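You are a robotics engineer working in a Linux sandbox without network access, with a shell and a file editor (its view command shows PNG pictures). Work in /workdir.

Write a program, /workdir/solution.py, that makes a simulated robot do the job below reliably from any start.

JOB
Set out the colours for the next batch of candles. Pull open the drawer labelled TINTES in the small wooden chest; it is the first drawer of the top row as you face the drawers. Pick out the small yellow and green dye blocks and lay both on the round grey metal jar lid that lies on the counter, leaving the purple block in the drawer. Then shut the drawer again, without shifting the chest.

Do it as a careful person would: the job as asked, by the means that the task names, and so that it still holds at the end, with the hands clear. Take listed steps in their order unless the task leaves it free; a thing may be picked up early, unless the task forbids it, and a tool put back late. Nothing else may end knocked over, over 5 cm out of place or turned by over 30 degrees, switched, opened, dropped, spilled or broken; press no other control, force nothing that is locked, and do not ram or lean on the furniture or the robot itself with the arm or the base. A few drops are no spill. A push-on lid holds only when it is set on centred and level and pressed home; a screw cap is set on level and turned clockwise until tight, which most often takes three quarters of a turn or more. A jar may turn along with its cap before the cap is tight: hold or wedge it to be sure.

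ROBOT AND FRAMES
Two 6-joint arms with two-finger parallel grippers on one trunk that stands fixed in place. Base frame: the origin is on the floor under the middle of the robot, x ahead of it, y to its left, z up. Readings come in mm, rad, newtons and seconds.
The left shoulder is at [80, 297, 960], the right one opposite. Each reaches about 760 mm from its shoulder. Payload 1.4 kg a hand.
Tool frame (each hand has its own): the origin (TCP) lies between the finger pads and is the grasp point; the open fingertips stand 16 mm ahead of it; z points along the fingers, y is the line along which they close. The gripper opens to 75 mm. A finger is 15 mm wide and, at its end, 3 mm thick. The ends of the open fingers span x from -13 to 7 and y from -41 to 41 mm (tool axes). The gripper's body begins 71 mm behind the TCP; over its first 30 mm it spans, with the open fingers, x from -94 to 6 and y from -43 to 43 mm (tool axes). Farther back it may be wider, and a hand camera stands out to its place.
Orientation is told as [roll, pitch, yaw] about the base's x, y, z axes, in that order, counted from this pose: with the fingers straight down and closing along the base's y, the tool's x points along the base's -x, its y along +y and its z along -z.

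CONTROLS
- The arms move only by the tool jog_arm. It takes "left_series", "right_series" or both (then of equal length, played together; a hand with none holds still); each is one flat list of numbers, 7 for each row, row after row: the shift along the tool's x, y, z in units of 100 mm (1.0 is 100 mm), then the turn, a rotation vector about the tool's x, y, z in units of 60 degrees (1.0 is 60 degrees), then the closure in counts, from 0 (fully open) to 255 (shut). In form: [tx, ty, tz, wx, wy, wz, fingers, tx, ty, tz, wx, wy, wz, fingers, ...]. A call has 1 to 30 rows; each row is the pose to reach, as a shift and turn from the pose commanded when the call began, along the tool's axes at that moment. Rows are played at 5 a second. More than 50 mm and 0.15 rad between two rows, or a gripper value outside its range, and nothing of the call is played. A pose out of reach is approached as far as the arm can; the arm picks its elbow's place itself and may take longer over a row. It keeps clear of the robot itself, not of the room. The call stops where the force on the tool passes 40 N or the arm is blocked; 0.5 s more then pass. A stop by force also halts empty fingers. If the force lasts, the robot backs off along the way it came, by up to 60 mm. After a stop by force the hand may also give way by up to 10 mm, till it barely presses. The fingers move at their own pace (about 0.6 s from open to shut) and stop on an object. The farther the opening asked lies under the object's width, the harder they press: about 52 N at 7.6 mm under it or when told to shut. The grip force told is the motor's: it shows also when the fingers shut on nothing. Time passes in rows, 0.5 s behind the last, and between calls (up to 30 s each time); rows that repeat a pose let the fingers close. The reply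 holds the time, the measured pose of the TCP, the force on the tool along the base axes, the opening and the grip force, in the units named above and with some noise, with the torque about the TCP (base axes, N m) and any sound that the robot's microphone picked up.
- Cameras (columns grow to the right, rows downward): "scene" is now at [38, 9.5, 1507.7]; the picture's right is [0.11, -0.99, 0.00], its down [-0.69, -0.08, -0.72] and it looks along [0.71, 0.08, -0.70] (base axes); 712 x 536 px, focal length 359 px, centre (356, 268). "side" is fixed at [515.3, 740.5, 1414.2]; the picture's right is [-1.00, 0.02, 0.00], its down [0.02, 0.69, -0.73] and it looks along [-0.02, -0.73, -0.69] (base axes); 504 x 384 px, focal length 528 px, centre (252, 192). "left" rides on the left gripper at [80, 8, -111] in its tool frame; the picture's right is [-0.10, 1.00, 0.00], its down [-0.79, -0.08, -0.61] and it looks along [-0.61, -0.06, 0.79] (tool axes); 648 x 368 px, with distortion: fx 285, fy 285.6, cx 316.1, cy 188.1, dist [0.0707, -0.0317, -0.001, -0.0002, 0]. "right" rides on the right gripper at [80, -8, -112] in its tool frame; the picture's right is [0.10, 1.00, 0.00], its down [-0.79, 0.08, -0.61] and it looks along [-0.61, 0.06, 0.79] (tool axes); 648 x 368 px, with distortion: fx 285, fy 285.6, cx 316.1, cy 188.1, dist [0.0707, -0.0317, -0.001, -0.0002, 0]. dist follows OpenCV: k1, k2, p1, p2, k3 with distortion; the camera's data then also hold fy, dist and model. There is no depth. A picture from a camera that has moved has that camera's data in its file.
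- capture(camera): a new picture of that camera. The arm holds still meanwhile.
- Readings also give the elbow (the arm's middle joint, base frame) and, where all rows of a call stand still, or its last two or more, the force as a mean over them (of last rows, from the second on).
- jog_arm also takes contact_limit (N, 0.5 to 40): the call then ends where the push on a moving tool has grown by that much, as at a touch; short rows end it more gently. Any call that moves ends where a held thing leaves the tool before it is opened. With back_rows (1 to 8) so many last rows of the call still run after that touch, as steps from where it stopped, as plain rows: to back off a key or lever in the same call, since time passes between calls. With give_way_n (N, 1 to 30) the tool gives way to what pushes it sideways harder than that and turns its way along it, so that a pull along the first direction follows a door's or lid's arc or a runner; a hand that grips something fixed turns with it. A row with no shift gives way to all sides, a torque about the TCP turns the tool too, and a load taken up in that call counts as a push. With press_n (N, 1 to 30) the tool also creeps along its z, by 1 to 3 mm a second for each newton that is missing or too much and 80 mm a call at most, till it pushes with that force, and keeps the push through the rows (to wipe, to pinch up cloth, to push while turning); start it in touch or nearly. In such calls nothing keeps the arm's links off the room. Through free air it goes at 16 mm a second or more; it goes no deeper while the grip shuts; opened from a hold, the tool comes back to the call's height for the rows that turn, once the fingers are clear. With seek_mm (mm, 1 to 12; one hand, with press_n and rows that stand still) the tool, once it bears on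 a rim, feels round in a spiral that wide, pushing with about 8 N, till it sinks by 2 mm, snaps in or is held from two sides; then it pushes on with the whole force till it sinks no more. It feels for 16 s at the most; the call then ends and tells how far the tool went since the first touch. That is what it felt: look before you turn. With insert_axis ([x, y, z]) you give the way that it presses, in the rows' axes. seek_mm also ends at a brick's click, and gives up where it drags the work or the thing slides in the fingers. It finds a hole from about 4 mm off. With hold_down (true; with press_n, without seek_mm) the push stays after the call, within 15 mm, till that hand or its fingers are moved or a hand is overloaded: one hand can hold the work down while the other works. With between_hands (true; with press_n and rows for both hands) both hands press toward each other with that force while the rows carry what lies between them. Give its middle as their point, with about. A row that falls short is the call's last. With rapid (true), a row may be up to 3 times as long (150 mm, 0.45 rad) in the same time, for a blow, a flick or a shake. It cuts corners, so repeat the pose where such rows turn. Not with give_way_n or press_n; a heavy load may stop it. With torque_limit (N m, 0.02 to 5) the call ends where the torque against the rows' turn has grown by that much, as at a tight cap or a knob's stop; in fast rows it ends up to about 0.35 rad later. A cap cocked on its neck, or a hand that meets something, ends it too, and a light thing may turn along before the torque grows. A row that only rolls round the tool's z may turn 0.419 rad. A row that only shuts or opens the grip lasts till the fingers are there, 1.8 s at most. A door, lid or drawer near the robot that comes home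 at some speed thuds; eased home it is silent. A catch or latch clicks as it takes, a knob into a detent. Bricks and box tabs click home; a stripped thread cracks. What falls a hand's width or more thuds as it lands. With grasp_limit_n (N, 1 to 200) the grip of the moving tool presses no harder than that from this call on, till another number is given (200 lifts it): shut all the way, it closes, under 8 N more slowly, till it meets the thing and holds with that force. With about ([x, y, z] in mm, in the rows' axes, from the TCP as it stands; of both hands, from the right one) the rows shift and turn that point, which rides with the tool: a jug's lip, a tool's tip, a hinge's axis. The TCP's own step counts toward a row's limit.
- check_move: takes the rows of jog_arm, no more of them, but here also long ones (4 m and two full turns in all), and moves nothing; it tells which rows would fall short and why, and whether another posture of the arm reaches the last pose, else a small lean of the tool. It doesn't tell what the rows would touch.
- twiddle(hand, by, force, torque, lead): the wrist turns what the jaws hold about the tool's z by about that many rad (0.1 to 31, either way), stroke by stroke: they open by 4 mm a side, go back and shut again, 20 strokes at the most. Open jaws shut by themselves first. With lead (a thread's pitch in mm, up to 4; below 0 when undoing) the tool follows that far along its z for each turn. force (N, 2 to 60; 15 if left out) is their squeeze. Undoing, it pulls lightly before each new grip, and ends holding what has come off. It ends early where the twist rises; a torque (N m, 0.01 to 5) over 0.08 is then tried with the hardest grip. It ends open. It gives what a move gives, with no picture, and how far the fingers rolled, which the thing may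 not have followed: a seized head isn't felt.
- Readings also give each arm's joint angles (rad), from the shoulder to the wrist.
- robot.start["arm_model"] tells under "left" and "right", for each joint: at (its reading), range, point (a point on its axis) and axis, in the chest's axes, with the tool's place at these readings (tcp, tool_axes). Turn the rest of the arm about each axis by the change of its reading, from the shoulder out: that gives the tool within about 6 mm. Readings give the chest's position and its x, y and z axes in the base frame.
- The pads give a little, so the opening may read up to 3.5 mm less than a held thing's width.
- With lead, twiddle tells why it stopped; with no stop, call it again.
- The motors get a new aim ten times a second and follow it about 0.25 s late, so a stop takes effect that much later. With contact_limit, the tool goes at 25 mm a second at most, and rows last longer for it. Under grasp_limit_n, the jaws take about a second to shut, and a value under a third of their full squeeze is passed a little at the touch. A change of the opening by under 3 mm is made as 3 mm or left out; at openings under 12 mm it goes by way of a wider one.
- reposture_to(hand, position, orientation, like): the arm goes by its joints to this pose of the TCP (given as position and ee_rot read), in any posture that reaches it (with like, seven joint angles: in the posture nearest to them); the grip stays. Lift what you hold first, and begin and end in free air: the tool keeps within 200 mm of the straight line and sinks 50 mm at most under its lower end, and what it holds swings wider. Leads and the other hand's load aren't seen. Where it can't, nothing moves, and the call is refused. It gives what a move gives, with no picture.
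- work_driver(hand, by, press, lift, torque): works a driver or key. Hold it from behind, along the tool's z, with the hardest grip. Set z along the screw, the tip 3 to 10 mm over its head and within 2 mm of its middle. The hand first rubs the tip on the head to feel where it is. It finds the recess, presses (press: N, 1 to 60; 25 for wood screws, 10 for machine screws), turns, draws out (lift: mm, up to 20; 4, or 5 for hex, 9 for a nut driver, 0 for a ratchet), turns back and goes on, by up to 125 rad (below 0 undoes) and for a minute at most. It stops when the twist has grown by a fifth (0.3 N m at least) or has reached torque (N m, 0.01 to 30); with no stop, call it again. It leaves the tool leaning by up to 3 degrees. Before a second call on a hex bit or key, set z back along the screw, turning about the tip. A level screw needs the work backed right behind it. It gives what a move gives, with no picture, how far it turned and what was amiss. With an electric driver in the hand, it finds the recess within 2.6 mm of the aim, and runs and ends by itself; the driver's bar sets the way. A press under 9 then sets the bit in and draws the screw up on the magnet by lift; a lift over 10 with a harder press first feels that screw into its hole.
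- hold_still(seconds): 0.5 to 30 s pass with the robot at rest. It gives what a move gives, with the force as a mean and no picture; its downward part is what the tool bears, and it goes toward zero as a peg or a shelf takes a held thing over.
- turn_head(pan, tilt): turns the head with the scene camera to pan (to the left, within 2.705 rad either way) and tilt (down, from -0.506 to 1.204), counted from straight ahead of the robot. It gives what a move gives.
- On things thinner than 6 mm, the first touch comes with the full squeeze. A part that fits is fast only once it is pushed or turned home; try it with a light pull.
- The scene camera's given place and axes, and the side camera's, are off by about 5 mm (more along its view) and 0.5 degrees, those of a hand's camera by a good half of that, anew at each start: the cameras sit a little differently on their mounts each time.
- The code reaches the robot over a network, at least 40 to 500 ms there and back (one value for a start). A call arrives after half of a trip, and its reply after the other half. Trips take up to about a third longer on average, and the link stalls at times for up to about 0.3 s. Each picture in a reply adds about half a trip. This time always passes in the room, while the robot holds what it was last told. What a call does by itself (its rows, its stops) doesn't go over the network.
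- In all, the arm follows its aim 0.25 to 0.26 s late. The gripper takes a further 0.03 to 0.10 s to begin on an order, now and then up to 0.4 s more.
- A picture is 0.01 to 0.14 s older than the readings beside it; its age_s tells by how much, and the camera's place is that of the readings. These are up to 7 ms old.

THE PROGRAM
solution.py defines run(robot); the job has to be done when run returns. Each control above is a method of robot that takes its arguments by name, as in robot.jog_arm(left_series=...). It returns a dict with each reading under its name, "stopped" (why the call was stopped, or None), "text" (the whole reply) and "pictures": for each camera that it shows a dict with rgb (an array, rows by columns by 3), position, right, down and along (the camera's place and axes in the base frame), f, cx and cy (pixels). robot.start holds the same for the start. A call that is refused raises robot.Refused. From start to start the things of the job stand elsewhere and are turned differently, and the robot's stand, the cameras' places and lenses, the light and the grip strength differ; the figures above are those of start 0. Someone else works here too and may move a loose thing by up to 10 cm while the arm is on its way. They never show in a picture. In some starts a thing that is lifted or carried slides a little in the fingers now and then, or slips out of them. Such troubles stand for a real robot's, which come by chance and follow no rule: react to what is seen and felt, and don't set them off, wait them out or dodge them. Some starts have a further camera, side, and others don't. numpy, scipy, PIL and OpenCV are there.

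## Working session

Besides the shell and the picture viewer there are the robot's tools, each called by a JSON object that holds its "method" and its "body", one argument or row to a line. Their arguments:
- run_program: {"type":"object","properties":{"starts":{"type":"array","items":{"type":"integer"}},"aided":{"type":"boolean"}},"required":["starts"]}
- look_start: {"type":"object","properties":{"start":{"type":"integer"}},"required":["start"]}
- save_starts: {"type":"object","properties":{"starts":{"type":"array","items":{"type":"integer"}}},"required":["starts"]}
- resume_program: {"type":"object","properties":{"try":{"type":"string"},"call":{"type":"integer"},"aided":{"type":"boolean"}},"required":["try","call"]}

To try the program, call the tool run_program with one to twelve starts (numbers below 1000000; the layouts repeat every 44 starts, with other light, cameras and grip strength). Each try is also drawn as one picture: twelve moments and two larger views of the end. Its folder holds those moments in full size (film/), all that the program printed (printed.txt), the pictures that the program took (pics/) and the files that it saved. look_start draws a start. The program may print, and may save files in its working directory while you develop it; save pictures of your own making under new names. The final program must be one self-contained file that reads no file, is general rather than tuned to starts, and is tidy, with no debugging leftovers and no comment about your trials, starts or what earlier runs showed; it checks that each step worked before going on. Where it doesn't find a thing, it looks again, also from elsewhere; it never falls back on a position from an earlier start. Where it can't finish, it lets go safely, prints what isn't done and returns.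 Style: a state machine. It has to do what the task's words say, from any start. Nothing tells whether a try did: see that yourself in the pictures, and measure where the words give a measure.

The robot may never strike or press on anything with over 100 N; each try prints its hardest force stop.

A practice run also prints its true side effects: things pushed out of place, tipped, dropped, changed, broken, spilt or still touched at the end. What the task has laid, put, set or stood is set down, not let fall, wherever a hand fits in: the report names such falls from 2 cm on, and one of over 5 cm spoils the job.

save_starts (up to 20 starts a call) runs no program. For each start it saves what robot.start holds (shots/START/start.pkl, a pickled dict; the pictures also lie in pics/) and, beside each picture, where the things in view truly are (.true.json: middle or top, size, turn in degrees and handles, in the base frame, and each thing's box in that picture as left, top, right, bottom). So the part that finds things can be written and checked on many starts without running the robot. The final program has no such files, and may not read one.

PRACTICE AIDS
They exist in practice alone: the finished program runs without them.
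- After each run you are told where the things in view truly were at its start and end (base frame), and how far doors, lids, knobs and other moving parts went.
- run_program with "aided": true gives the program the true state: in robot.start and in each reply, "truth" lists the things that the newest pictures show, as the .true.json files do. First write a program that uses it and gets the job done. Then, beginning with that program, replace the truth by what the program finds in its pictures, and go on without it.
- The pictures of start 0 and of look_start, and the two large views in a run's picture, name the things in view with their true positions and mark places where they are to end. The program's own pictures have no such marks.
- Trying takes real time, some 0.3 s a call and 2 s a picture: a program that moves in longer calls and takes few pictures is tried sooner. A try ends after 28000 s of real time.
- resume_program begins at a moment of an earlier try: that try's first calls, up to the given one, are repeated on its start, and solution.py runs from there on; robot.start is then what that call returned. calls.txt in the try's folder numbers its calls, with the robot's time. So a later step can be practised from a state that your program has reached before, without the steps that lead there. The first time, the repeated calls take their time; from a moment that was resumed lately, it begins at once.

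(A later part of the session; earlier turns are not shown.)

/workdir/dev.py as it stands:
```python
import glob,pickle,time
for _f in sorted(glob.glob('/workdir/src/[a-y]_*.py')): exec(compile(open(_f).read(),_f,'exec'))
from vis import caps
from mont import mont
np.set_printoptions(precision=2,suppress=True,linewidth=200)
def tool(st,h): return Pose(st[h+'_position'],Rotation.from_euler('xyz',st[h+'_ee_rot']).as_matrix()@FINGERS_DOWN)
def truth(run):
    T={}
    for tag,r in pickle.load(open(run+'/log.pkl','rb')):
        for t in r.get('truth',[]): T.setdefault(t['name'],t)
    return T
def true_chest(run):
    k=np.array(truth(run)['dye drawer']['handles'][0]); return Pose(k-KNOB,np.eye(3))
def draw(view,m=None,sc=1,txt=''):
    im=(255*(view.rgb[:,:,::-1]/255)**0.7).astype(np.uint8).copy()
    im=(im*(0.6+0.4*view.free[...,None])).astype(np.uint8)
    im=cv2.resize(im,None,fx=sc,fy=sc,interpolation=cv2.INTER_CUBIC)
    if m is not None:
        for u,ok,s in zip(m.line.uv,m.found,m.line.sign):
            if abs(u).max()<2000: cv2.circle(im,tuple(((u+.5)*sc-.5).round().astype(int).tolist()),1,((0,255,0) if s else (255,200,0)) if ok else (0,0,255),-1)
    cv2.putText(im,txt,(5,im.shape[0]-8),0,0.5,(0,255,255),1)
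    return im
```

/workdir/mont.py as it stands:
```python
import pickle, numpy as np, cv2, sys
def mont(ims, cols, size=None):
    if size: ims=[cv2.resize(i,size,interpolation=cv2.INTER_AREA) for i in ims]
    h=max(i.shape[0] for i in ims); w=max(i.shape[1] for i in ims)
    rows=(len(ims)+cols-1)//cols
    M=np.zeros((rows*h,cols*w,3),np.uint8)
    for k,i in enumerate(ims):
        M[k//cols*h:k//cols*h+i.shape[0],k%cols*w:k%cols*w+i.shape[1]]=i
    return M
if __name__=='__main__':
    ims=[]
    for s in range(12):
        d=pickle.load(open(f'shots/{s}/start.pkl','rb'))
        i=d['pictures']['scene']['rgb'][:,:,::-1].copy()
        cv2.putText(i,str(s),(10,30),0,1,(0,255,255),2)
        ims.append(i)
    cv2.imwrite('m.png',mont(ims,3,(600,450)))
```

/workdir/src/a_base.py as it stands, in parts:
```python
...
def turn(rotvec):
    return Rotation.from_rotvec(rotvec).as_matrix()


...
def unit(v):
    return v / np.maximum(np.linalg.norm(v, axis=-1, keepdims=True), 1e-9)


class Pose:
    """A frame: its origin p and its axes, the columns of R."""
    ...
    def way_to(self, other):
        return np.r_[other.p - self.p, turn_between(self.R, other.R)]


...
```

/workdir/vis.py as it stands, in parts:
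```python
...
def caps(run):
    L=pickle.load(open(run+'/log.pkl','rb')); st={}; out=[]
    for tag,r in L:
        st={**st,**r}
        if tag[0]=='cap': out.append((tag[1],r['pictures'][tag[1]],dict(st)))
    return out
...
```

```bash
cd /workdir && cat > an2.py <<'EOF'
from dev import *
from scipy.optimize import least_squares
D=pickle.load(open('an1.pkl','rb')); IDX=[0,1,3,4,5,6]
def joints(m,q):
    R=np.eye(3); t=np.zeros(3); P=[];A=[]
    for i in IDX:
        a=unit(np.array(m['axis'][i])); p=np.array(m['point'][i])+[0,0,960]
        P.append(R@p+t); A.append(R@a)
        Ri=turn(a*(q[i]-m['at'][i])); t=t+R@(p-Ri@p); R=R@Ri
    return np.array(P),np.array(A),Pose(R@(np.array(m['tcp'])+[0,0,960])+t,R@np.array(m['tool_axes']).T)
def J(P,A,p): return np.r_[np.cross(A,p-P).T,A.T]
for s,(model,rec) in D.items():
  for h in('left','right'):
    R=[r for r in rec if r['hand']==h and r['share']>0.8 and r['count']>100]
    if len(R)<5: continue
    H=np.diag(1/np.r_[[0.04]*6,[2.5]*3,[0.006]*3]**2); b=np.zeros(12); rows=[]
    for r in R:
        read=Pose(*r['read']); true=Pose(*r['true']); P,A,T=joints(model[h],r['q'])
        G=np.c_[J(P,A,read.p),np.r_[np.c_[read.R,np.zeros((3,3))],np.c_[np.zeros((3,3)),read.R]]]
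        y=read.way_to(true)
        Jc=J(P,A,read.p)
        C=np.linalg.inv(r['told'][:6,:6]/4+1e-6*np.eye(6))+Jc@Jc.T*0.002**2+np.diag([.3,.3,.3,1e-3,1e-3,1e-3])**2
        W=np.linalg.inv(C); H+=G.T@W@G; b+=G.T@W@y; rows.append((r,G,y,read,Jc,T))
    x=np.linalg.solve(H,b); sd=np.sqrt(np.diag(np.linalg.inv(H)))
    print(s,h,'joint',np.degrees(x[:6]),'mount',x[6:9],np.degrees(x[9:]),'sd',np.degrees(sd[:6]),sd[6:9])
    for r,G,y,read,Jc,T in rows:
        e=y-G@x; tl=Pose(*r['tool']); et=e[:3]+np.cross(e[3:],tl.p-read.p)
        print('    %2d'%r['k'],'cam',e[:3].round(1),np.degrees(e[3:]).round(2),'tcp',et.round(1),'asjoint',np.degrees(np.linalg.solve(Jc,e)).round(2),'F',r['force'],'fk',np.abs(T.p-tl.p).max().round(1))
EOF
python an2.py | cut -c1-190 | awk '/^(5|7|23|84) /{p=1} /^(17|28) /{p=0; print} p'
```

```text
5 left joint [-0.2   0.89 -0.31  0.58  0.74 -0.21] mount [-2.83  3.37  1.24] [-0.21 -0.02  0.14] sd [0.11 0.29 0.37 0.26 0.19 0.34] [0.92 0.91 1.06]
    20 cam [ 0.9  1.3 -2. ] [0.3  0.15 0.14] tcp [ 0.7  1.8 -2.4] asjoint [-0.16 -0.    0.5  -0.18  0.03 -0.04] F [5.5, -7.9, 1.9] fk 0.4
    21 cam [-0.3 -0.9 -0.5] [ 0.31 -0.09 -0.08] tcp [-0.3 -0.6 -0.9] asjoint [ 0.16  0.62 -1.02  0.59  0.27 -0.04] F [-7.2, 9.6, -3.3] fk 0.4
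    22 cam [-0.3  0.4 -0.2] [ 0.33 -0.27 -0.1 ] tcp [-0.2  0.7 -0.9] asjoint [ 0.09 -0.22  0.55 -0.21  0.37 -0.2 ] F [-4.1, 3.7, -1.4] fk 0.3
    24 cam [-0.8 -0.1  1.2] [-0.3  -0.13  0.25] tcp [-0.5  0.   1.7] asjoint [-0.07 -0.44  0.18  0.03 -0.13  0.27] F [-3.3, 2.9, 0.5] fk 0.3
    25 cam [ 0.7 -2.5  0.1] [-0.32 -0.24  0.03] tcp [ 0.8 -2.5  1. ] asjoint [ 0.29  0.01 -0.08 -0.27  0.05  0.4 ] F [-0.5, -0.9, 2.6] fk 0.2
5 right joint [ 0.13 -0.58  0.87 -1.01  0.54  0.62] mount [-0.92 -3.21 -0.51] [-0.56  0.1   0.16] sd [0.11 0.16 0.16 0.15 0.17 0.34] [0.92 0.39 0.72]
     1 cam [-1.5 -4.2 -1.9] [ 0.39 -0.55 -0.39] tcp [-0.4 -4.  -1.1] asjoint [-1.07  0.05  0.1  -0.46 -0.6  -0.68] F [-5.3, 0.9, -3.2] fk 0.4
     3 cam [-0.3 -0.3  0.1] [-0.04 -0.15  0.33] tcp [-0.3  0.4  0.4] asjoint [ 0.08 -0.15  0.17 -0.25 -0.06 -0.29] F [0.3, 1.5, 2.3] fk 0.4
     4 cam [-0.5  0.   0.2] [-0.04 -0.12  0.24] tcp [-0.5  0.6  0.5] asjoint [ 0.12 -0.15  0.16 -0.15 -0.01 -0.17] F [-5.5, -3.1, 1.6] fk 0.2
     5 cam [-0.2 -1.1  1.1] [-0.01  0.2   0.39] tcp [-0.3 -0.1  0.6] asjoint [-0.11 -0.18 -0.02  0.25 -0.4  -0.34] F [-2.6, -0.1, 1.3] fk 0.8
     6 cam [ 1.2 -1.8  0.3] [-0.12 -0.1   0.05] tcp [ 1.2 -1.7  0.5] asjoint [-0.36 -0.11  0.09 -0.2  -0.14 -0.47] F [4.5, 0.1, 0.6] fk 0.5
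     8 cam [-0.6  0.9 -0.4] [-0.12 -0.03 -0.03] tcp [-0.5  0.6 -0.3] asjoint [ 0.18  0.01  0.06 -0.02  0.17  0.18] F [-5.9, -3.0, -2.2] fk 0.2
     9 cam [-0.1  0.9 -0.7] [-0.13  0.03 -0.07] tcp [-0.1  0.6 -0.7] asjoint [ 0.13  0.15 -0.05  0.    0.15  0.18] F [1.0, 1.4, 2.1] fk 0.3
    10 cam [-0.2  1.2 -0.7] [-0.16 -0.03 -0.08] tcp [-0.2  0.8 -0.7] asjoint [ 0.18  0.12 -0.02 -0.03  0.21  0.21] F [-6.9, -2.4, -2.2] fk 0.4
    11 cam [ 0.5  0.8 -1.1] [-0.21  0.05 -0.14] tcp [ 0.5  0.2 -1.2] asjoint [ 0.08  0.3  -0.14 -0.    0.21  0.18] F [5.8, 3.5, 0.7] fk 0.3
    12 cam [ 0.7 -0.1 -0.8] [-0.07  0.07 -0.24] tcp [ 0.6 -0.7 -0.9] asjoint [-0.11  0.17 -0.04 -0.02  0.06  0.12] F [-3.3, -3.4, -0.7] fk 0.4
    13 cam [-0.   1.3 -1.2] [-0.15  0.03 -0.08] tcp [-0.1  0.9 -1.3] asjoint [ 0.17  0.22 -0.02 -0.07  0.17  0.23] F [0.0, 0.2, -2.5] fk 0.1
    14 cam [ 0.3 -0.5  0.5] [-0.02  0.08 -0.14] tcp [ 0.2 -0.8  0.3] asjoint [-0.13  0.   -0.1   0.18 -0.02  0.02] F [4.3, 2.5, 2.0] fk 0.5
    15 cam [-0.7  1.2  0.9] [-0.36  0.04  0.11] tcp [-0.9  0.9  0.3] asjoint [ 0.33  0.05 -0.19  0.33  0.38  0.07] F [-5.8, -1.8, -1.1] fk 0.2
    19 cam [-1.  -0.3 -0.5] [ 0.35 -0.01  0.1 ] tcp [-0.9  0.3 -0.8] asjoint [-0.02 -0.3   0.61 -0.5  -0.32 -0.07] F [-1.8, -0.8, -1.5] fk 0.5
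7 left joint [-1.01  2.42 -2.5   3.31 -0.01 -0.31] mount [-0.17  5.7   6.29] [ 0.65 -0.14 -0.06] sd [0.07 0.15 0.17 0.14 0.12 0.33] [0.81 0.38 0.69]
     0 cam [ 1.7 -7.2 -5.4] [ 0.2  -0.6  -0.06] tcp [ 2.8 -6.8 -4.6] asjoint [ 1.44 -0.44  1.41 -1.61  0.02  1.38] F [-1.5, -1.0, -2.6] fk 0.3
     3 cam [ 0.4  1.9 -2.3] [-0.2  -0.09 -0.3 ] tcp [ 0.4  1.1 -2. ] asjoint [-0.26  0.05  0.62 -1.03 -0.43 -0.4 ] F [-2.9, 2.1, 2.2] fk 0.6
     4 cam [ 0.6  0.1 -0.9] [-0.24  0.06 -0.27] tcp [ 0.6 -0.6 -1.1] asjoint [-0.11  0.17  0.01 -0.33 -0.43 -0.15] F [-5.3, 3.1, 0.3] fk 0.4
     5 cam [ 1.   0.4 -0.3] [-0.23  0.06 -0.17] tcp [ 1.  -0.1 -0.4] asjoint [-0.16  0.13 -0.11 -0.14 -0.39 -0.12] F [-2.1, 0.9, 0.4] fk 0.4
     6 cam [ 3.2  6.  -2.8] [-0.25  0.02 -0.26] tcp [ 3.2  5.3 -2.8] asjoint [-1.1   0.04  0.92 -1.63 -0.99 -1.07] F [4.4, -3.1, 0.7] fk 0.8
    12 cam [-0.5 -0.8  1.8] [ 0.21 -0.09 -0.12] tcp [-0.4 -0.7  1.9] asjoint [ 0.18  0.1  -0.6   0.53  0.23  0.  ] F [-8.0, 5.4, -2.1] fk 0.3
    13 cam [-0.7 -1.   1.7] [ 0.26 -0.06 -0.11] tcp [-0.6 -0.8  1.7] asjoint [ 0.22  0.05 -0.48  0.51  0.27  0.05] F [7.1, -4.5, 1.3] fk 0.2
    14 cam [-0.2 -1.5  2.4] [ 0.25 -0.12 -0.06] tcp [-0.  -1.3  2.6] asjoint [ 0.23  0.29 -1.1   0.83  0.31  0.1 ] F [-9.7, 4.4, -2.2] fk 0.3
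    15 cam [-0.4 -1.2  0.7] [ 0.24 -0.   -0.06] tcp [-0.4 -0.9  0.7] asjoint [ 0.2   0.13 -0.38  0.37  0.24  0.1 ] F [8.6, -5.0, 1.4] fk 0.4
    16 cam [0.6 0.7 2.1] [ 0.15 -0.01  0.12] tcp [0.6 1.2 2.1] asjoint [-0.11  0.1  -0.66  0.62  0.13 -0.02] F [-7.2, 5.4, -1.0] fk 0.2
    17 cam [-0.3 -1.1  1. ] [ 0.24  0.   -0.1 ] tcp [-0.3 -0.9  1. ] asjoint [ 0.19  0.23 -0.63  0.53  0.22  0.04] F [5.9, -5.0, 0.7] fk 0.4
    18 cam [ 0.2  2.5 -2.3] [-0.17  0.1   0.04] tcp [ 0.1  2.4 -2.5] asjoint [-0.36 -0.2   0.86 -0.73 -0.33 -0.19] F [5.9, -4.3, 1.0] fk 0.4
    19 cam [-0.1  0.1 -0.1] [-0.03  0.12 -0.1 ] tcp [-0.4 -0.  -0.2] asjoint [-0.01  0.02 -0.01  0.08 -0.12 -0.06] F [-5.6, 2.1, -2.3] fk 0.4
    20 cam [0.8 2.2 0.7] [-0.09  0.45 -0.17] tcp [-0.   2.1  0.9] asjoint [-0.35  0.27 -0.67  0.97 -0.4  -0.47] F [-10.5, 2.4, -2.2] fk 0.5
    23 cam [-0.7 -4.8  1.4] [0.64 0.03 0.28] tcp [-1.  -3.5  1.9] asjoint [ 0.62  1.   -2.17  1.77  0.68  0.83] F [-5.8, 4.0, -3.7] fk 0.5
17 right joint [-0.25  0.47 -0.58  0.01 -0.8   4.49] mount [-3.21 -1.63 -0.6 ] [-0.3  -0.28  0.1 ] sd [0.2  0.31 0.42 0.37 0.3  0.36] [1.69 1.15 1.48]
23 left joint [ 2.23 -0.67  1.18 -2.15  3.28  1.08] mount [ 1.58 -4.41 -1.79] [0.43 0.38 0.18] sd [0.08 0.14 0.28 0.29 0.12 0.34] [0.81 1.21 0.81]
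    20 cam [-1.  -0.4 -0.1] [-0.05 -0.08  0.05] tcp [-0.9 -0.4  0.1] asjoint [ 0.16 -0.07  0.09 -0.06  0.07  0.21] F [-3.1, 6.1, -2.6] fk 0.3
    21 cam [-0.6 -0.1 -0.3] [-0.07 -0.07  0.01] tcp [-0.5 -0.2 -0.1] asjoint [ 0.09 -0.09  0.17 -0.15  0.05  0.1 ] F [1.1, -0.4, 2.2] fk 0.5
    22 cam [-0.5  0.2  0.1] [-0.15 -0.04  0.05] tcp [-0.4  0.   0.2] asjoint [ 0.03 -0.2   0.28 -0.21 -0.02  0.08] F [-1.6, 1.7, -0.8] fk 0.4
    23 cam [ 1.1  0.  -0.1] [-0.02 -0.05  0.27] tcp [ 1.2  0.5 -0. ] asjoint [-0.17 -0.01  0.02 -0.03  0.05  0.1 ] F [2.5, -5.9, 1.0] fk 0.3
    24 cam [ 1.5  0.2 -0.5] [-0.01 -0.01  0.29] tcp [ 1.6  0.7 -0.5] asjoint [-0.23 -0.01  0.12 -0.12  0.01  0.06] F [-3.0, 9.1, -2.7] fk 0.5
    25 cam [-1.5 -0.5 -0.9] [-0.06 -0.   -0.04] tcp [-1.5 -0.7 -0.9] asjoint [ 0.22 -0.05  0.27 -0.24 -0.    0.19] F [2.7, -9.0, 2.9] fk 0.4
    26 cam [-0.2 -0.3 -1.3] [0.68 0.02 0.05] tcp [-0.2  0.4 -1.4] asjoint [ 0.09  0.57 -0.55  0.68  0.23  0.12] F [2.5, -6.2, 1.5] fk 0.2
    27 cam [-0.7 -0.5  0.3] [ 0.16 -0.06 -0.32] tcp [-1.1 -0.7  0.2] asjoint [ 0.22  0.12 -0.23  0.2   0.07 -0.14] F [0.8, 0.0, -1.0] fk 0.2
    28 cam [-0.6 -0.3  1.5] [-0.   -0.32 -0.25] tcp [-0.9 -0.3  1.5] asjoint [ 0.23 -0.21 -0.06  0.14  0.24 -0.15] F [-0.9, 0.1, -1.0] fk 0.3
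    29 cam [-0.  -0.4  1.9] [ 0.03 -0.39 -0.24] tcp [-0.1 -0.4  1.8] asjoint [ 0.17 -0.18 -0.17  0.23  0.28 -0.23] F [0.2, -1.6, 3.0] fk 0.3
    30 cam [ 0.9  0.5 -0.7] [-0.24  0.27  0.32] tcp [ 1.   0.1 -0.3] asjoint [-0.26 -0.03  0.1  -0.18 -0.33  0.12] F [-4.1, 8.6, -2.9] fk 0.6
    31 cam [ 0.5 -1.5 -0.5] [0.18 0.02 0.56] tcp [-0.  -0.3 -0.4] asjoint [ 0.05  0.38 -0.5   0.52  0.05  0.64] F [-3.2, 8.7, -2.3] fk 0.5
23 right joint [ 0.45 -1.68  1.56 -2.32 -0.5   4.17] mount [ 0.9 -2.3  0.5] [ 0.04 -0.33 -0.17] sd [0.11 0.12 0.23 0.26 0.12 0.34] [0.83 0.94 0.71]
     1 cam [ -3.4 -11.2  -0.9] [ 0.71 -0.11 -0.38] tcp [ -3.1 -10.4  -0.7] asjoint [-2.37  0.69 -0.67  0.2  -0.68 -1.99] F [0.5, -0.5, -0.6] fk 0.3
     8 cam [-0.4  1.4 -0.5] [-0.08 -0.03 -0.05] tcp [-0.3  1.2 -0.4] asjoint [ 0.24  0.24 -0.16  0.02  0.12  0.28] F [-4.1, -3.7, -2.7] fk 0.3
     9 cam [ 0.1  1.1 -0.7] [-0.08 -0.02 -0.07] tcp [ 0.1  0.9 -0.6] asjoint [ 0.13  0.26 -0.13 -0.04  0.1   0.19] F [-0.3, 0.0, 2.8] fk 0.3
    10 cam [ 0.1  0.3 -0.8] [-0.05 -0.04 -0.05] tcp [ 0.2  0.2 -0.8] asjoint [ 0.03  0.11  0.06 -0.14  0.07  0.07] F [-2.7, -3.1, -1.1] fk 0.1
    11 cam [1.2 0.3 0. ] [-0.09 -0.   -0.28] tcp [ 1.2 -0.4  0. ] asjoint [-0.21  0.17 -0.18  0.09  0.07  0.06] F [4.9, 3.0, 1.2] fk 0.4
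    12 cam [ 0.9  0.5 -1.4] [-0.02  0.04 -0.22] tcp [ 0.9  0.1 -1.4] asjoint [-0.14  0.25  0.05 -0.24 -0.    0.08] F [-2.3, -4.0, -1.8] fk 0.3
    13 cam [-0.3  1.3 -0.5] [-0.07  0.02 -0.07] tcp [-0.3  1.1 -0.5] asjoint [ 0.19  0.24 -0.14  0.02  0.06  0.26] F [1.3, 2.7, -0.9] fk 0.5
    14 cam [-0.6  0.9  1.3] [-0.36  0.02 -0.08] tcp [-0.6  0.4  1.2] asjoint [ 0.26  0.3  -0.58  0.77  0.25  0.32] F [1.7, 3.8, 0.9] fk 0.3
    15 cam [-0.9  0.5  0.9] [-0.05 -0.08  0.38] tcp [-1.3  1.   1. ] asjoint [ 0.37 -0.08 -0.15  0.22  0.09 -0.04] F [-0.6, 0.7, -0.5] fk 0.1
    16 cam [-1.9  1.2  1. ] [-0.   -0.2   0.13] tcp [-2.   1.2  1. ] asjoint [ 0.57 -0.31  0.06 -0.    0.3   0.36] F [-2.7, -0.6, -1.4] fk 0.4
    17 cam [-1.1  0.8  0.8] [-0.13 -0.2   0.02] tcp [-0.9  0.6  0.6] asjoint [ 0.38 -0.15 -0.    0.03  0.35  0.25] F [0.3, -0.5, 1.8] fk 0.2
    18 cam [-2.1  1.8 -1.4] [-0.12  0.06 -0.18] tcp [-1.9  1.6 -1.6] asjoint [ 0.43  0.21  0.12 -0.26  0.1   0.61] F [-3.3, -4.8, -2.4] fk 0.4
    19 cam [ 0.4 -2.1 -0.2] [ 0.16  0.03 -0.1 ] tcp [ 0.2 -2.1 -0.4] asjoint [-0.35 -0.43  0.56 -0.33 -0.13 -0.26] F [0.8, -1.2, -0.9] fk 0.2
28 left joint [ 0.62 -0.16  0.31 -0.78  1.66  0.69] mount [-0.51 -1.84  2.37] [-0.41  0.01  0.02] sd [0.1  0.22 0.25 0.2  0.19 0.34] [0.91 0.69 0.88]
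28 right joint [-0.29 -0.02  0.19  0.06 -0.93 -1.95] mount [ 1.03 -1.21  0.88] [-0.26  0.02 -0.09] sd [0.09 0.19 0.21 0.15 0.17 0.34] [0.92 0.44 0.86]
84 right joint [-1.36  1.81 -2.18  4.02 -2.45 -3.15] mount [ 0.66 -1.47  3.88] [-0.21 -0.21 -0.31] sd [0.1  0.17 0.19 0.15 0.17 0.34] [0.93 0.44 0.79]
     1 cam [ 5.1  6.  -0.7] [-0.24 -0.32 -0.03] tcp [ 5.7  5.5 -0.2] asjoint [ 1.43  0.21 -0.23 -0.36  0.08  1.46] F [-5.1, 3.3, -2.0] fk 0.1
     3 cam [-1.4 -3.2 -2.9] [ 0.21 -0.15  0.49] tcp [-1.4 -2.  -2.5] asjoint [-0.22 -0.27  1.32 -1.55 -0.49 -0.57] F [-1.8, -0.3, 2.5] fk 0.6
     4 cam [-1.6 -2.1 -1.4] [0.23 0.04 0.55] tcp [-1.7 -0.7 -1.5] asjoint [-0.12 -0.31  0.95 -0.93 -0.59 -0.42] F [-5.6, -2.2, 1.3] fk 0.8
     5 cam [-1.3 -1.6 -0.9] [0.26 0.21 0.64] tcp [-1.4 -0.  -1.4] asjoint [-0.12 -0.19  0.63 -0.58 -0.74 -0.41] F [-2.7, -0.8, 0.1] fk 0.9
     6 cam [ 0.5 -6.4 -3.3] [ 0.24 -0.08  0.29] tcp [ 0.5 -5.6 -3.1] asjoint [-0.83 -0.37  1.62 -1.93 -0.76 -0.95] F [4.3, 2.9, 0.8] fk 0.3
     8 cam [-0.2  0.7  1.6] [-0.21 -0.17  0.  ] tcp [0.1 0.4 1.9] asjoint [ 0.14  0.02 -0.46  0.41  0.29  0.07] F [-8.8, -5.2, -3.2] fk 0.7
     9 cam [0.1 0.6 1.9] [-0.29 -0.04  0.03] tcp [0.2 0.2 1.9] asjoint [ 0.12  0.13 -0.65  0.64  0.28  0.02] F [-4.9, -3.2, 0.2] fk 0.6
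    10 cam [0.8 1.8 1.1] [-0.22 -0.15  0.05] tcp [1.  1.5 1.4] asjoint [ 0.2   0.43 -1.02  0.59  0.29  0.09] F [-9.4, -3.9, -2.2] fk 0.3
    11 cam [0.2 1.3 0.6] [-0.38  0.12  0.02] tcp [-0.   0.8  0.3] asjoint [ 0.2   0.38 -0.7   0.62  0.3   0.12] F [7.8, 5.3, 0.7] fk 0.3
    12 cam [ 1.1 -0.5  1.5] [-0.15 -0.01 -0.12] tcp [ 1.1 -1.   1.5] asjoint [-0.13  0.16 -0.62  0.53  0.13 -0.04] F [-5.8, -4.0, -2.7] fk 0.2
    13 cam [ 0.3  1.4 -0. ] [-0.36  0.09  0.03] tcp [ 0.2  0.9 -0.2] asjoint [ 0.19  0.46 -0.71  0.53  0.29  0.11] F [6.1, 4.4, 0.2] fk 0.6
    14 cam [-0.8 -2.5 -2.2] [0.16 0.08 0.07] tcp [-0.8 -2.2 -2.4] asjoint [-0.28 -0.37  1.05 -0.79 -0.32 -0.24] F [4.3, 3.5, 1.1] fk 0.2
    15 cam [ 0.1 -2.3  0.3] [-0.34  0.28  0.21] tcp [-0.5 -2.3 -0.6] asjoint [-0.2   0.03 -0.03  0.44 -0.03 -0.44] F [-6.8, -4.1, -2.1] fk 0.6
    19 cam [0.2 2.9 0.4] [ 0.   -0.28  0.2 ] tcp [0.8 3.2 0.9] asjoint [ 0.35  0.37 -0.77  0.21  0.17  0.13] F [-0.9, -0.4, -1.2] fk 0.1
```

```bash
cd /workdir && cat > t2.py <<'EOF'
from dev import *
ims=[]
for s in (5,7,84):
    C=caps('runs/007_start%d'%s)
    for k in (0,1):
        c,p,st=C[k]; ims.append((255*(p['rgb'][:,:,::-1]/255.)**0.7).astype(np.uint8))
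cv2.imwrite('m.png',mont(ims,2))
EOF
python t2.py
```

```text
(no output)
```

View /workdir/m.png

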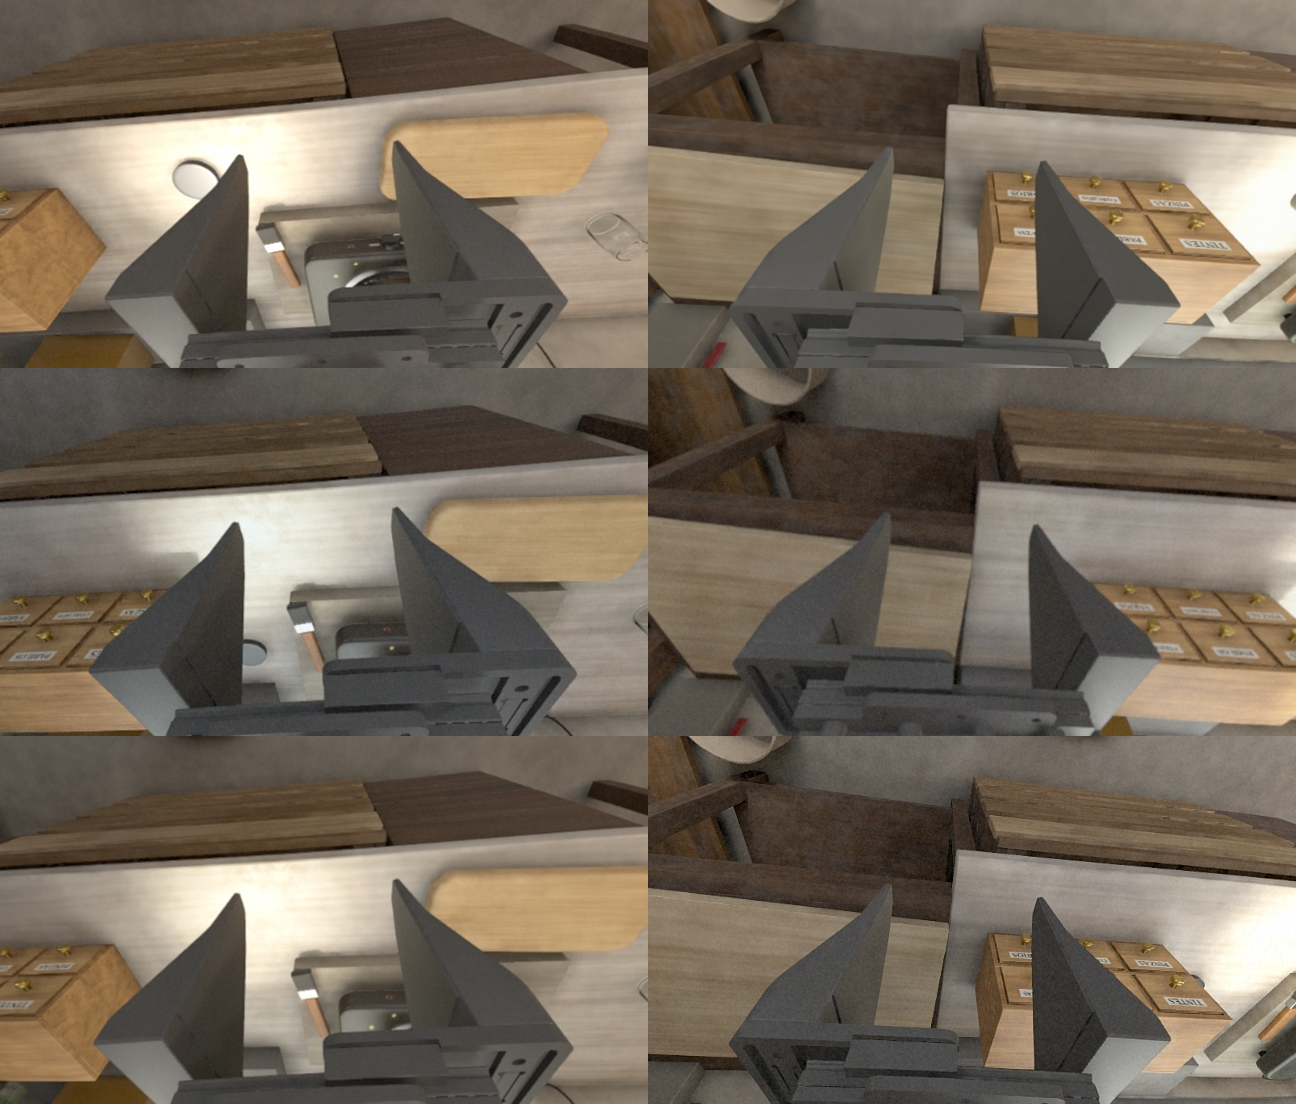

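View /workdir/tour5.png

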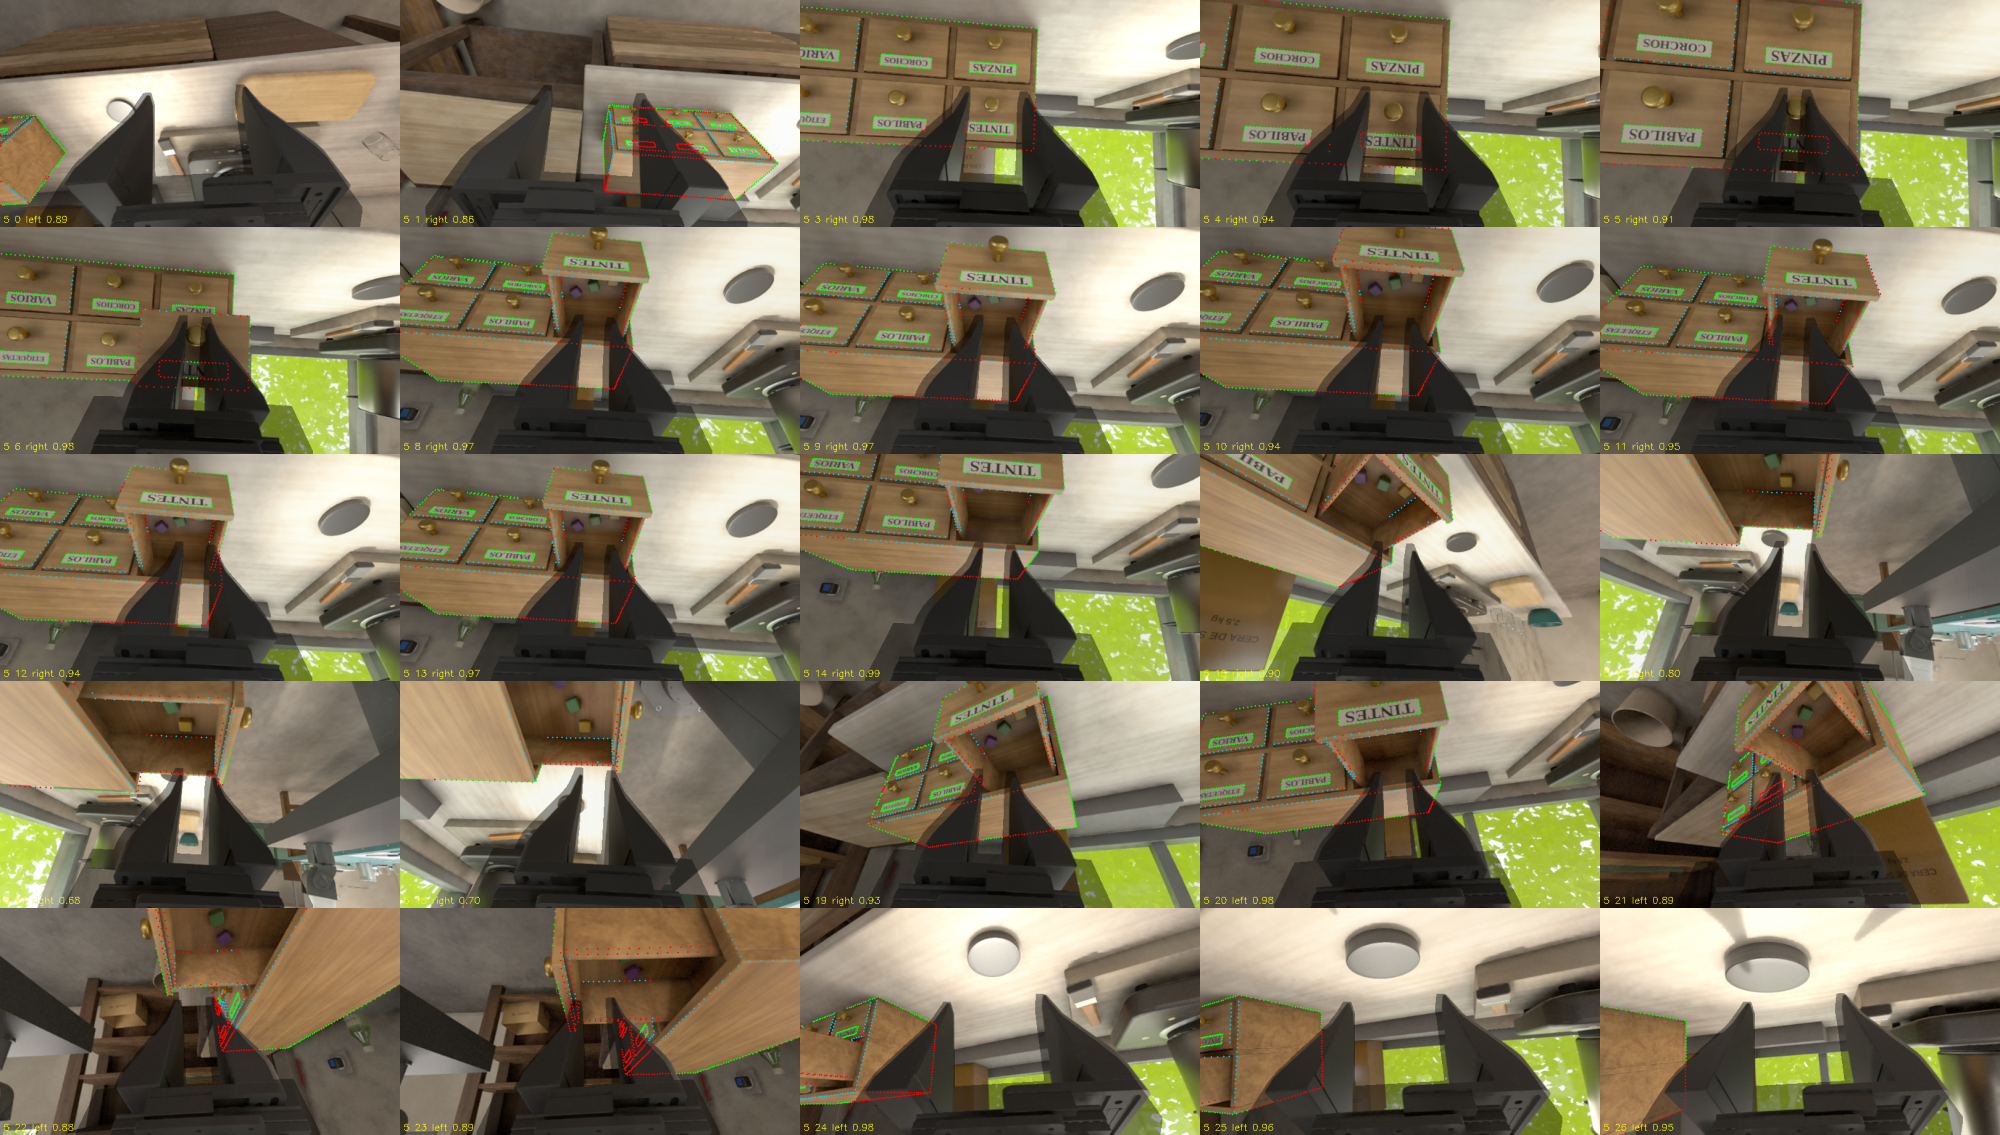

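```bash
cd /workdir && head -24 runs/007_start23/printed.txt | cut -c1-330; python - <<'EOF'
import pickle,numpy as np,kin
np.set_printoptions(precision=2,suppress=True,linewidth=200)
for s in (5,84):
    L=pickle.load(open('runs/007_start%d/log.pkl'%s,'rb')); kin.M=L[0][1]['arm_model']; prev={}
    print(s)
    for tag,r in L:
        if tag[0]=='go':
            h=tag[1]; q=np.array(r[h+'_joint angles'])[kin.IDX]; qc,e,_=kin.ik(h,tag[2],tag[3],q)
            if h in prev and h=='right': print(h[0],'dq',np.degrees(qc-prev[h]).round(0),'lag',np.degrees(qc-q),r[h+'_force'])
            prev[h]=qc
EOF
```

```text
left cmd [ 300.  380. 1000.] [0. 0. 0.] err [-4.8 -0.7  0.8] [0.2 0.3 0.3] F [-3.4, -1.5, -2.6] gap 74.9 0.0 t 2.0 None []
right cmd [ 290. -440. 1000.] [0. 0. 0.] err [ 0.9 -4.1 -0.9] [-0.3  0.1  0.1] F [0.5, -0.5, -0.6] gap 74.9 0.2 t 3.6 None []
right cmd [270. -73. 960.] [  0. -45.   0.] err [-1.1 -3.5 -3. ] [-0.4  0.7  0.2] F [-0.6, 1.2, -0.4] gap 74.9 0.1 t 8.5 None []
right cmd [233. -73. 840.] [  0. -45.   0.] err [ 3.5  2.7 11.1] [0.6 0.2 0.2] F [0.7, -0.5, 2.1] gap 46.1 0.1 t 10.1 None []
None [('right hand out of reach, approached as far as the arm can', "row 5 (row 5: the arm would meet the robot's body; short by 10.0 mm and 0.0 rad)")]
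corr [-2.5  7.  -1.1] 0.4012345679012346
right cmd [280.5 -80.  829.1] [  0.8 -44.8  -0.4] err [-44.    9.6  22. ] [-0.  -0.   0.1] F [1.0, -0.1, 2.3] gap 46.1 0.1 t 11.3 None []
None [('right hand out of reach, approached as far as the arm can', "row 1 (row 1: the arm would meet the robot's body; short by 24.0 mm and 0.0 rad)")]
corr [-2.6  7.  -1. ] 0.39628482972136225
right cmd [302.6 -80.  829. ] [  0.8 -44.8  -0.3] err [-65.5   9.9  21.5] [ 0.2 -0.1 -0.2] F [0.5, 0.5, 2.3] gap 46.1 0.0 t 12.5 None []
None [('right hand out of reach, approached as far as the arm can', "row 1 (row 1: the arm would meet the robot's body; short by 6.0 mm and 0.0 rad)")]
right cmd [237.1 -70.1 850.5] [  1.  -44.9  -0.6] err [ 0.7 -1.2 -0.6] [-0.5 -0.1 -0.1] F [-0.4, 1.3, 0.2] gap 0.0 38.7 t 15.5 None []
right cmd [135.1 -70.1 850.5] [  1.  -44.9  -0.6] err [48.2 -4.5 -1.7] [-0.4  0.  -0.1] F [0.2, 0.2, -1.7] gap 0.0 38.8 t 17.9 None []
None [('right hand out of reach, approached as far as the arm can', "row 8 (row 8: the arm would meet the robot's body; short by 6.0 mm and 0.0 rad)")]
{'name': 'dye drawer', 'centre': [375.0, -73.0, 830.0], 'handles': [[303.0, -73.0, 828.0]], 'moves': 'slides', 'axis': [-1.0, 0.0, 0.0], 'now': 0.0, 'shut_open': [0.0, 100.0]}
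right cmd [183.3 -74.6 848.8] [  0.4 -44.9  -0.3] err [1.6 2.9 1.3] [ 0.6 -0.6 -0.2] F [1.2, -0.3, -0.1] gap 37.0 0.0 t 19.8 None []
right cmd [117.1 -70.1 870.5] [  0.4 -44.9  -0.3] err [ 67.8  -1.6 -20.4] [ 0.6 -0.6 -0.2] F [1.3, -0.8, 0.4] gap 37.0 0.1 t 20.6 None []
None [('right hand out of reach, approached as far as the arm can', "row 1 (row 1: the arm would meet the robot's body; short by 23.0 mm and 0.0 rad)")]
right cmd [117.1 -70.1 980.5] [  1.3 -45.5  -1.1] err [ 1.9 -1.5 -2.1] [-0.9 -0.1  0.4] F [3.1, -3.8, -3.0] gap 37.0 0.2 t 22.2 None []
right cmd [ 290. -440. 1000.] [0. 0. 0.] err [ 3.5  5.  -0.1] [-0.8  0.2 -0.1] F [-5.1, 3.4, -3.7] gap 37.0 0.1 t 25.6 None []
right cmd [243. -73. 950.] [  0. -35.   0.] err [-5.6 -2.4 -3.1] [-1.2  0.9  0.7] F [-0.5, -2.9, -1.2] gap 24.0 0.0 t 29.0 None []
CHECK every row is in reach
right cmd [243. -73. 930.] [  0. -15.   0.] err [-3.3  0.6 -2.1] [-0.8  0.1  0.2] F [-4.1, -3.7, -2.7] gap 24.0 0.1 t 30.3 None []
CHECK every row is in reach
5
r dq [ 68. -17.  33. -53.  28.  59.] lag [ 0.06  0.58  0.57 -0.91  0.43  0.02] [1.2, -1.7, 2.5]
r dq [ -5.  20.  11. -33.  -3.  -4.] lag [-0.5   0.34  0.63 -0.79 -0.65 -0.79] [0.3, 1.5, 2.3]
r dq [-4.  9. -8. -2. -3. -4.] lag [-0.45  0.63  0.03 -1.32 -0.65 -0.64] [-5.5, -3.1, 1.6]
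r dq [-2.  3. -5.  1. -1. -2.] lag [-0.35  0.54 -0.18 -0.49 -0.57 -0.58] [-3.3, -0.7, 0.4]
r dq [ 0.  0. -0.  0.  0.  0.] lag [-0.29  0.54 -0.18 -0.49 -0.68 -0.3 ] [-2.6, -0.1, 1.3]
r dq [ 11. -15.  20.  -1.   7.   9.] lag [ 0.47 -0.29  0.24  1.57 -0.15  0.69] [4.5, 0.1, 0.6]
r dq [ 0. -0. -0.  0.  0.  0.] lag [ 0.07 -0.29  0.24  0.88 -0.15  0.57] [1.8, 0.4, -0.3]
r dq [ 3. -7.  1.  7.  2.  2.] lag [ 0.22 -0.16  0.02  0.75  0.17  0.43] [4.2, -0.3, -3.0]
r dq [ -0. -13. -17.  30.  -0.  -0.] lag [-0.01 -0.29 -0.66  0.36  0.17  0.31] [0.3, -2.2, -3.5]
r dq [-70.  19. -35.  53. -29. -60.] lag [-0.38  0.65 -0.45  0.01  0.39 -0.66] [-5.5, 3.3, -4.3]
r dq [ 59.  -2.  17. -46.  18.  54.] lag [ 0.29  0.44 -0.26 -0.84  0.65  0.52] [-4.4, -4.6, -2.5]
r dq [ -5.  15. -19.  21. -11.  -1.] lag [-0.42  0.61 -0.37  0.09 -0.41 -0.43] [-5.9, -3.0, -2.2]
r dq [-0.  1.  5. -6.  0. -0.] lag [-0.19  0.51  0.56 -0.58 -0.41 -0.43] [1.0, 1.4, 2.1]
r dq [-1.  3. -7.  4. -0. -1.] lag [-0.26  0.62 -0.57  0.23 -0.43 -0.41] [-6.9, -2.4, -2.2]
r dq [-1. -6.  8. -3. -0. -1.] lag [-0.22 -0.86  0.8  -0.61 -0.47 -0.46] [5.8, 3.5, 0.7]
r dq [ 5.  4. -6.  2.  1.  5.] lag [ 0.17  0.55 -0.07 -0.07  0.3   0.23] [-3.3, -3.4, -0.7]
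r dq [-3. -3. -0.  3. -1. -3.] lag [-0.19 -0.71 -0.15 -0.2  -0.23 -0.31] [0.0, 0.2, -2.5]
r dq [  5. -14.  23. -25.  11.   1.] lag [ 0.29 -0.85  1.17 -1.05  0.48 -0.22] [4.3, 2.5, 2.0]
r dq [ -7.   7. -12.  10. -24. -40.] lag [ 0.01  0.61 -0.65  0.51 -0.24 -0.15] [-5.8, -1.8, -1.1]
r dq [ -5.   4.  -6.  12. -21. -48.] lag [-0.25  0.42 -0.53  0.36 -0.32 -0.45] [-6.5, -1.5, -1.8]
r dq [-0.  1.  5. -6. -0.  0.] lag [-0.13  0.69  0.18 -0.23 -0.2  -0.45] [-2.3, 0.1, 2.8]
r dq [ 10.  10. -23.  21.  19.   7.] lag [-0.    0.95 -0.88  0.34  0.23  0.21] [-4.8, -1.6, -2.0]
r dq [ -2.  -7.  11.  -8.  25. 111.] lag [-0.05 -0.52  0.08  0.36  0.38  0.45] [-1.8, -0.8, -1.5]
r dq [-56. -14.   3.  22. -17. -84.] lag [-0.2   0.08 -0.28  0.41 -0.3  -0.2 ] [-5.7, 3.5, -3.2]
84
r dq [ 70.  -3.  20. -53.  29.  61.] lag [ 0.15  0.02  0.1  -0.7   0.15  0.03] [0.2, -0.6, -0.1]
r dq [ -4.  17.   9. -28.  -3.  -4.] lag [-0.32  0.72  0.22 -0.33 -0.3  -0.42] [-1.8, -0.3, 2.5]
r dq [ -3.   7. -11.   3.  -2.  -3.] lag [-0.28  0.72 -0.77  0.79 -0.26 -0.34] [-5.6, -2.2, 1.3]
r dq [-2.  3. -5.  1. -1. -2.] lag [-0.1   0.67 -0.77  0.6  -0.21 -0.29] [-7.5, -3.4, 1.8]
r dq [ 0. -0.  0. -0.  0. -0.] lag [-0.1   0.45 -0.37  0.03 -0.21 -0.06] [-2.7, -0.8, 0.1]
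r dq [ 10. -14.  21.  -3.   6.   9.] lag [ 0.28 -0.38  0.73  0.73  0.29  0.34] [4.3, 2.9, 0.8]
r dq [ 0. -0.  0.  0.  0.  0.] lag [ 0.22 -0.38  0.04  0.73  0.29  0.22] [2.3, 1.4, -0.8]
r dq [ 2. -5.  1.  5.  1.  2.] lag [ 0.29 -0.38  0.08  0.69  0.58  0.28] [1.9, 2.9, -0.8]
r dq [  0.  -9. -16.  26.  -0.   0.] lag [ 0.4  -0.52 -0.67  0.77  0.7   0.45] [2.0, -0.8, -3.6]
r dq [-73.   4. -18.  48. -31. -63.] lag [-0.18  0.59 -0.59  0.54  0.27  0.05] [-3.0, 3.9, -1.4]
r dq [ 63.  11.   1. -42.  19.  57.] lag [ 0.14  0.31 -0.19 -0.37  0.16  0.15] [-6.0, -4.8, -2.8]
r dq [ -4.  16. -24.  24. -12.  -0.] lag [-0.19  0.75 -0.6   0.48 -0.24  0.14] [-8.8, -5.2, -3.2]
r dq [-0.  1.  6. -7. -0. -0.] lag [-0.19  0.46  0.49 -0.26 -0.3   0.02] [-4.9, -3.2, 0.2]
r dq [-1.  4. -9.  5. -0. -1.] lag [-0.28  0.51 -0.43  0.32 -0.42 -0.16] [-9.4, -3.9, -2.2]
r dq [-1. -7. 11. -4. -0. -1.] lag [-0.3  -1.13  0.54 -0.45 -0.41 -0.22] [7.8, 5.3, 0.7]
r dq [ 4.  5. -9.  4.  1.  4.] lag [ 0.1   0.73 -0.6   0.33  0.18  0.33] [-5.8, -4.0, -2.7]
r dq [-2. -3.  0.  2. -0. -2.] lag [-0.31 -0.97 -0.15  0.08 -0.13  0.02] [6.1, 4.4, 0.2]
r dq [  4. -16.  27. -28.  12.   0.] lag [ 0.14 -0.81  0.76 -0.94  0.16 -0.25] [4.3, 3.5, 1.1]
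r dq [ -6.   7. -13.  10. -24. -40.] lag [-0.2   0.78 -0.52  0.39 -0.05 -0.12] [-6.8, -4.1, -2.1]
r dq [ -4.   4.  -6.  10. -21. -46.] lag [-0.29  0.72 -0.75  0.66 -0.46 -0.33] [-5.3, -1.6, -1.9]
r dq [ 0.  1.  5. -6.  0.  0.] lag [-0.29  0.79  0.15  0.09 -0.46 -0.33] [0.8, 1.8, 2.7]
r dq [  9.  15. -33.  28.  18.   5.] lag [ 0.16  0.68 -0.36  0.32  0.25  0.21] [-9.0, -5.8, -3.5]
r dq [ -2. -10.  16. -10.  25. 111.] lag [-0.23 -0.41 -0.4   0.19 -0.    0.25] [-0.9, -0.4, -1.2]
r dq [-59. -29.  25.  14. -18. -88.] lag [-0.24  0.65 -0.59  0.25 -0.3  -0.35] [-4.0, 2.6, -1.6]
```

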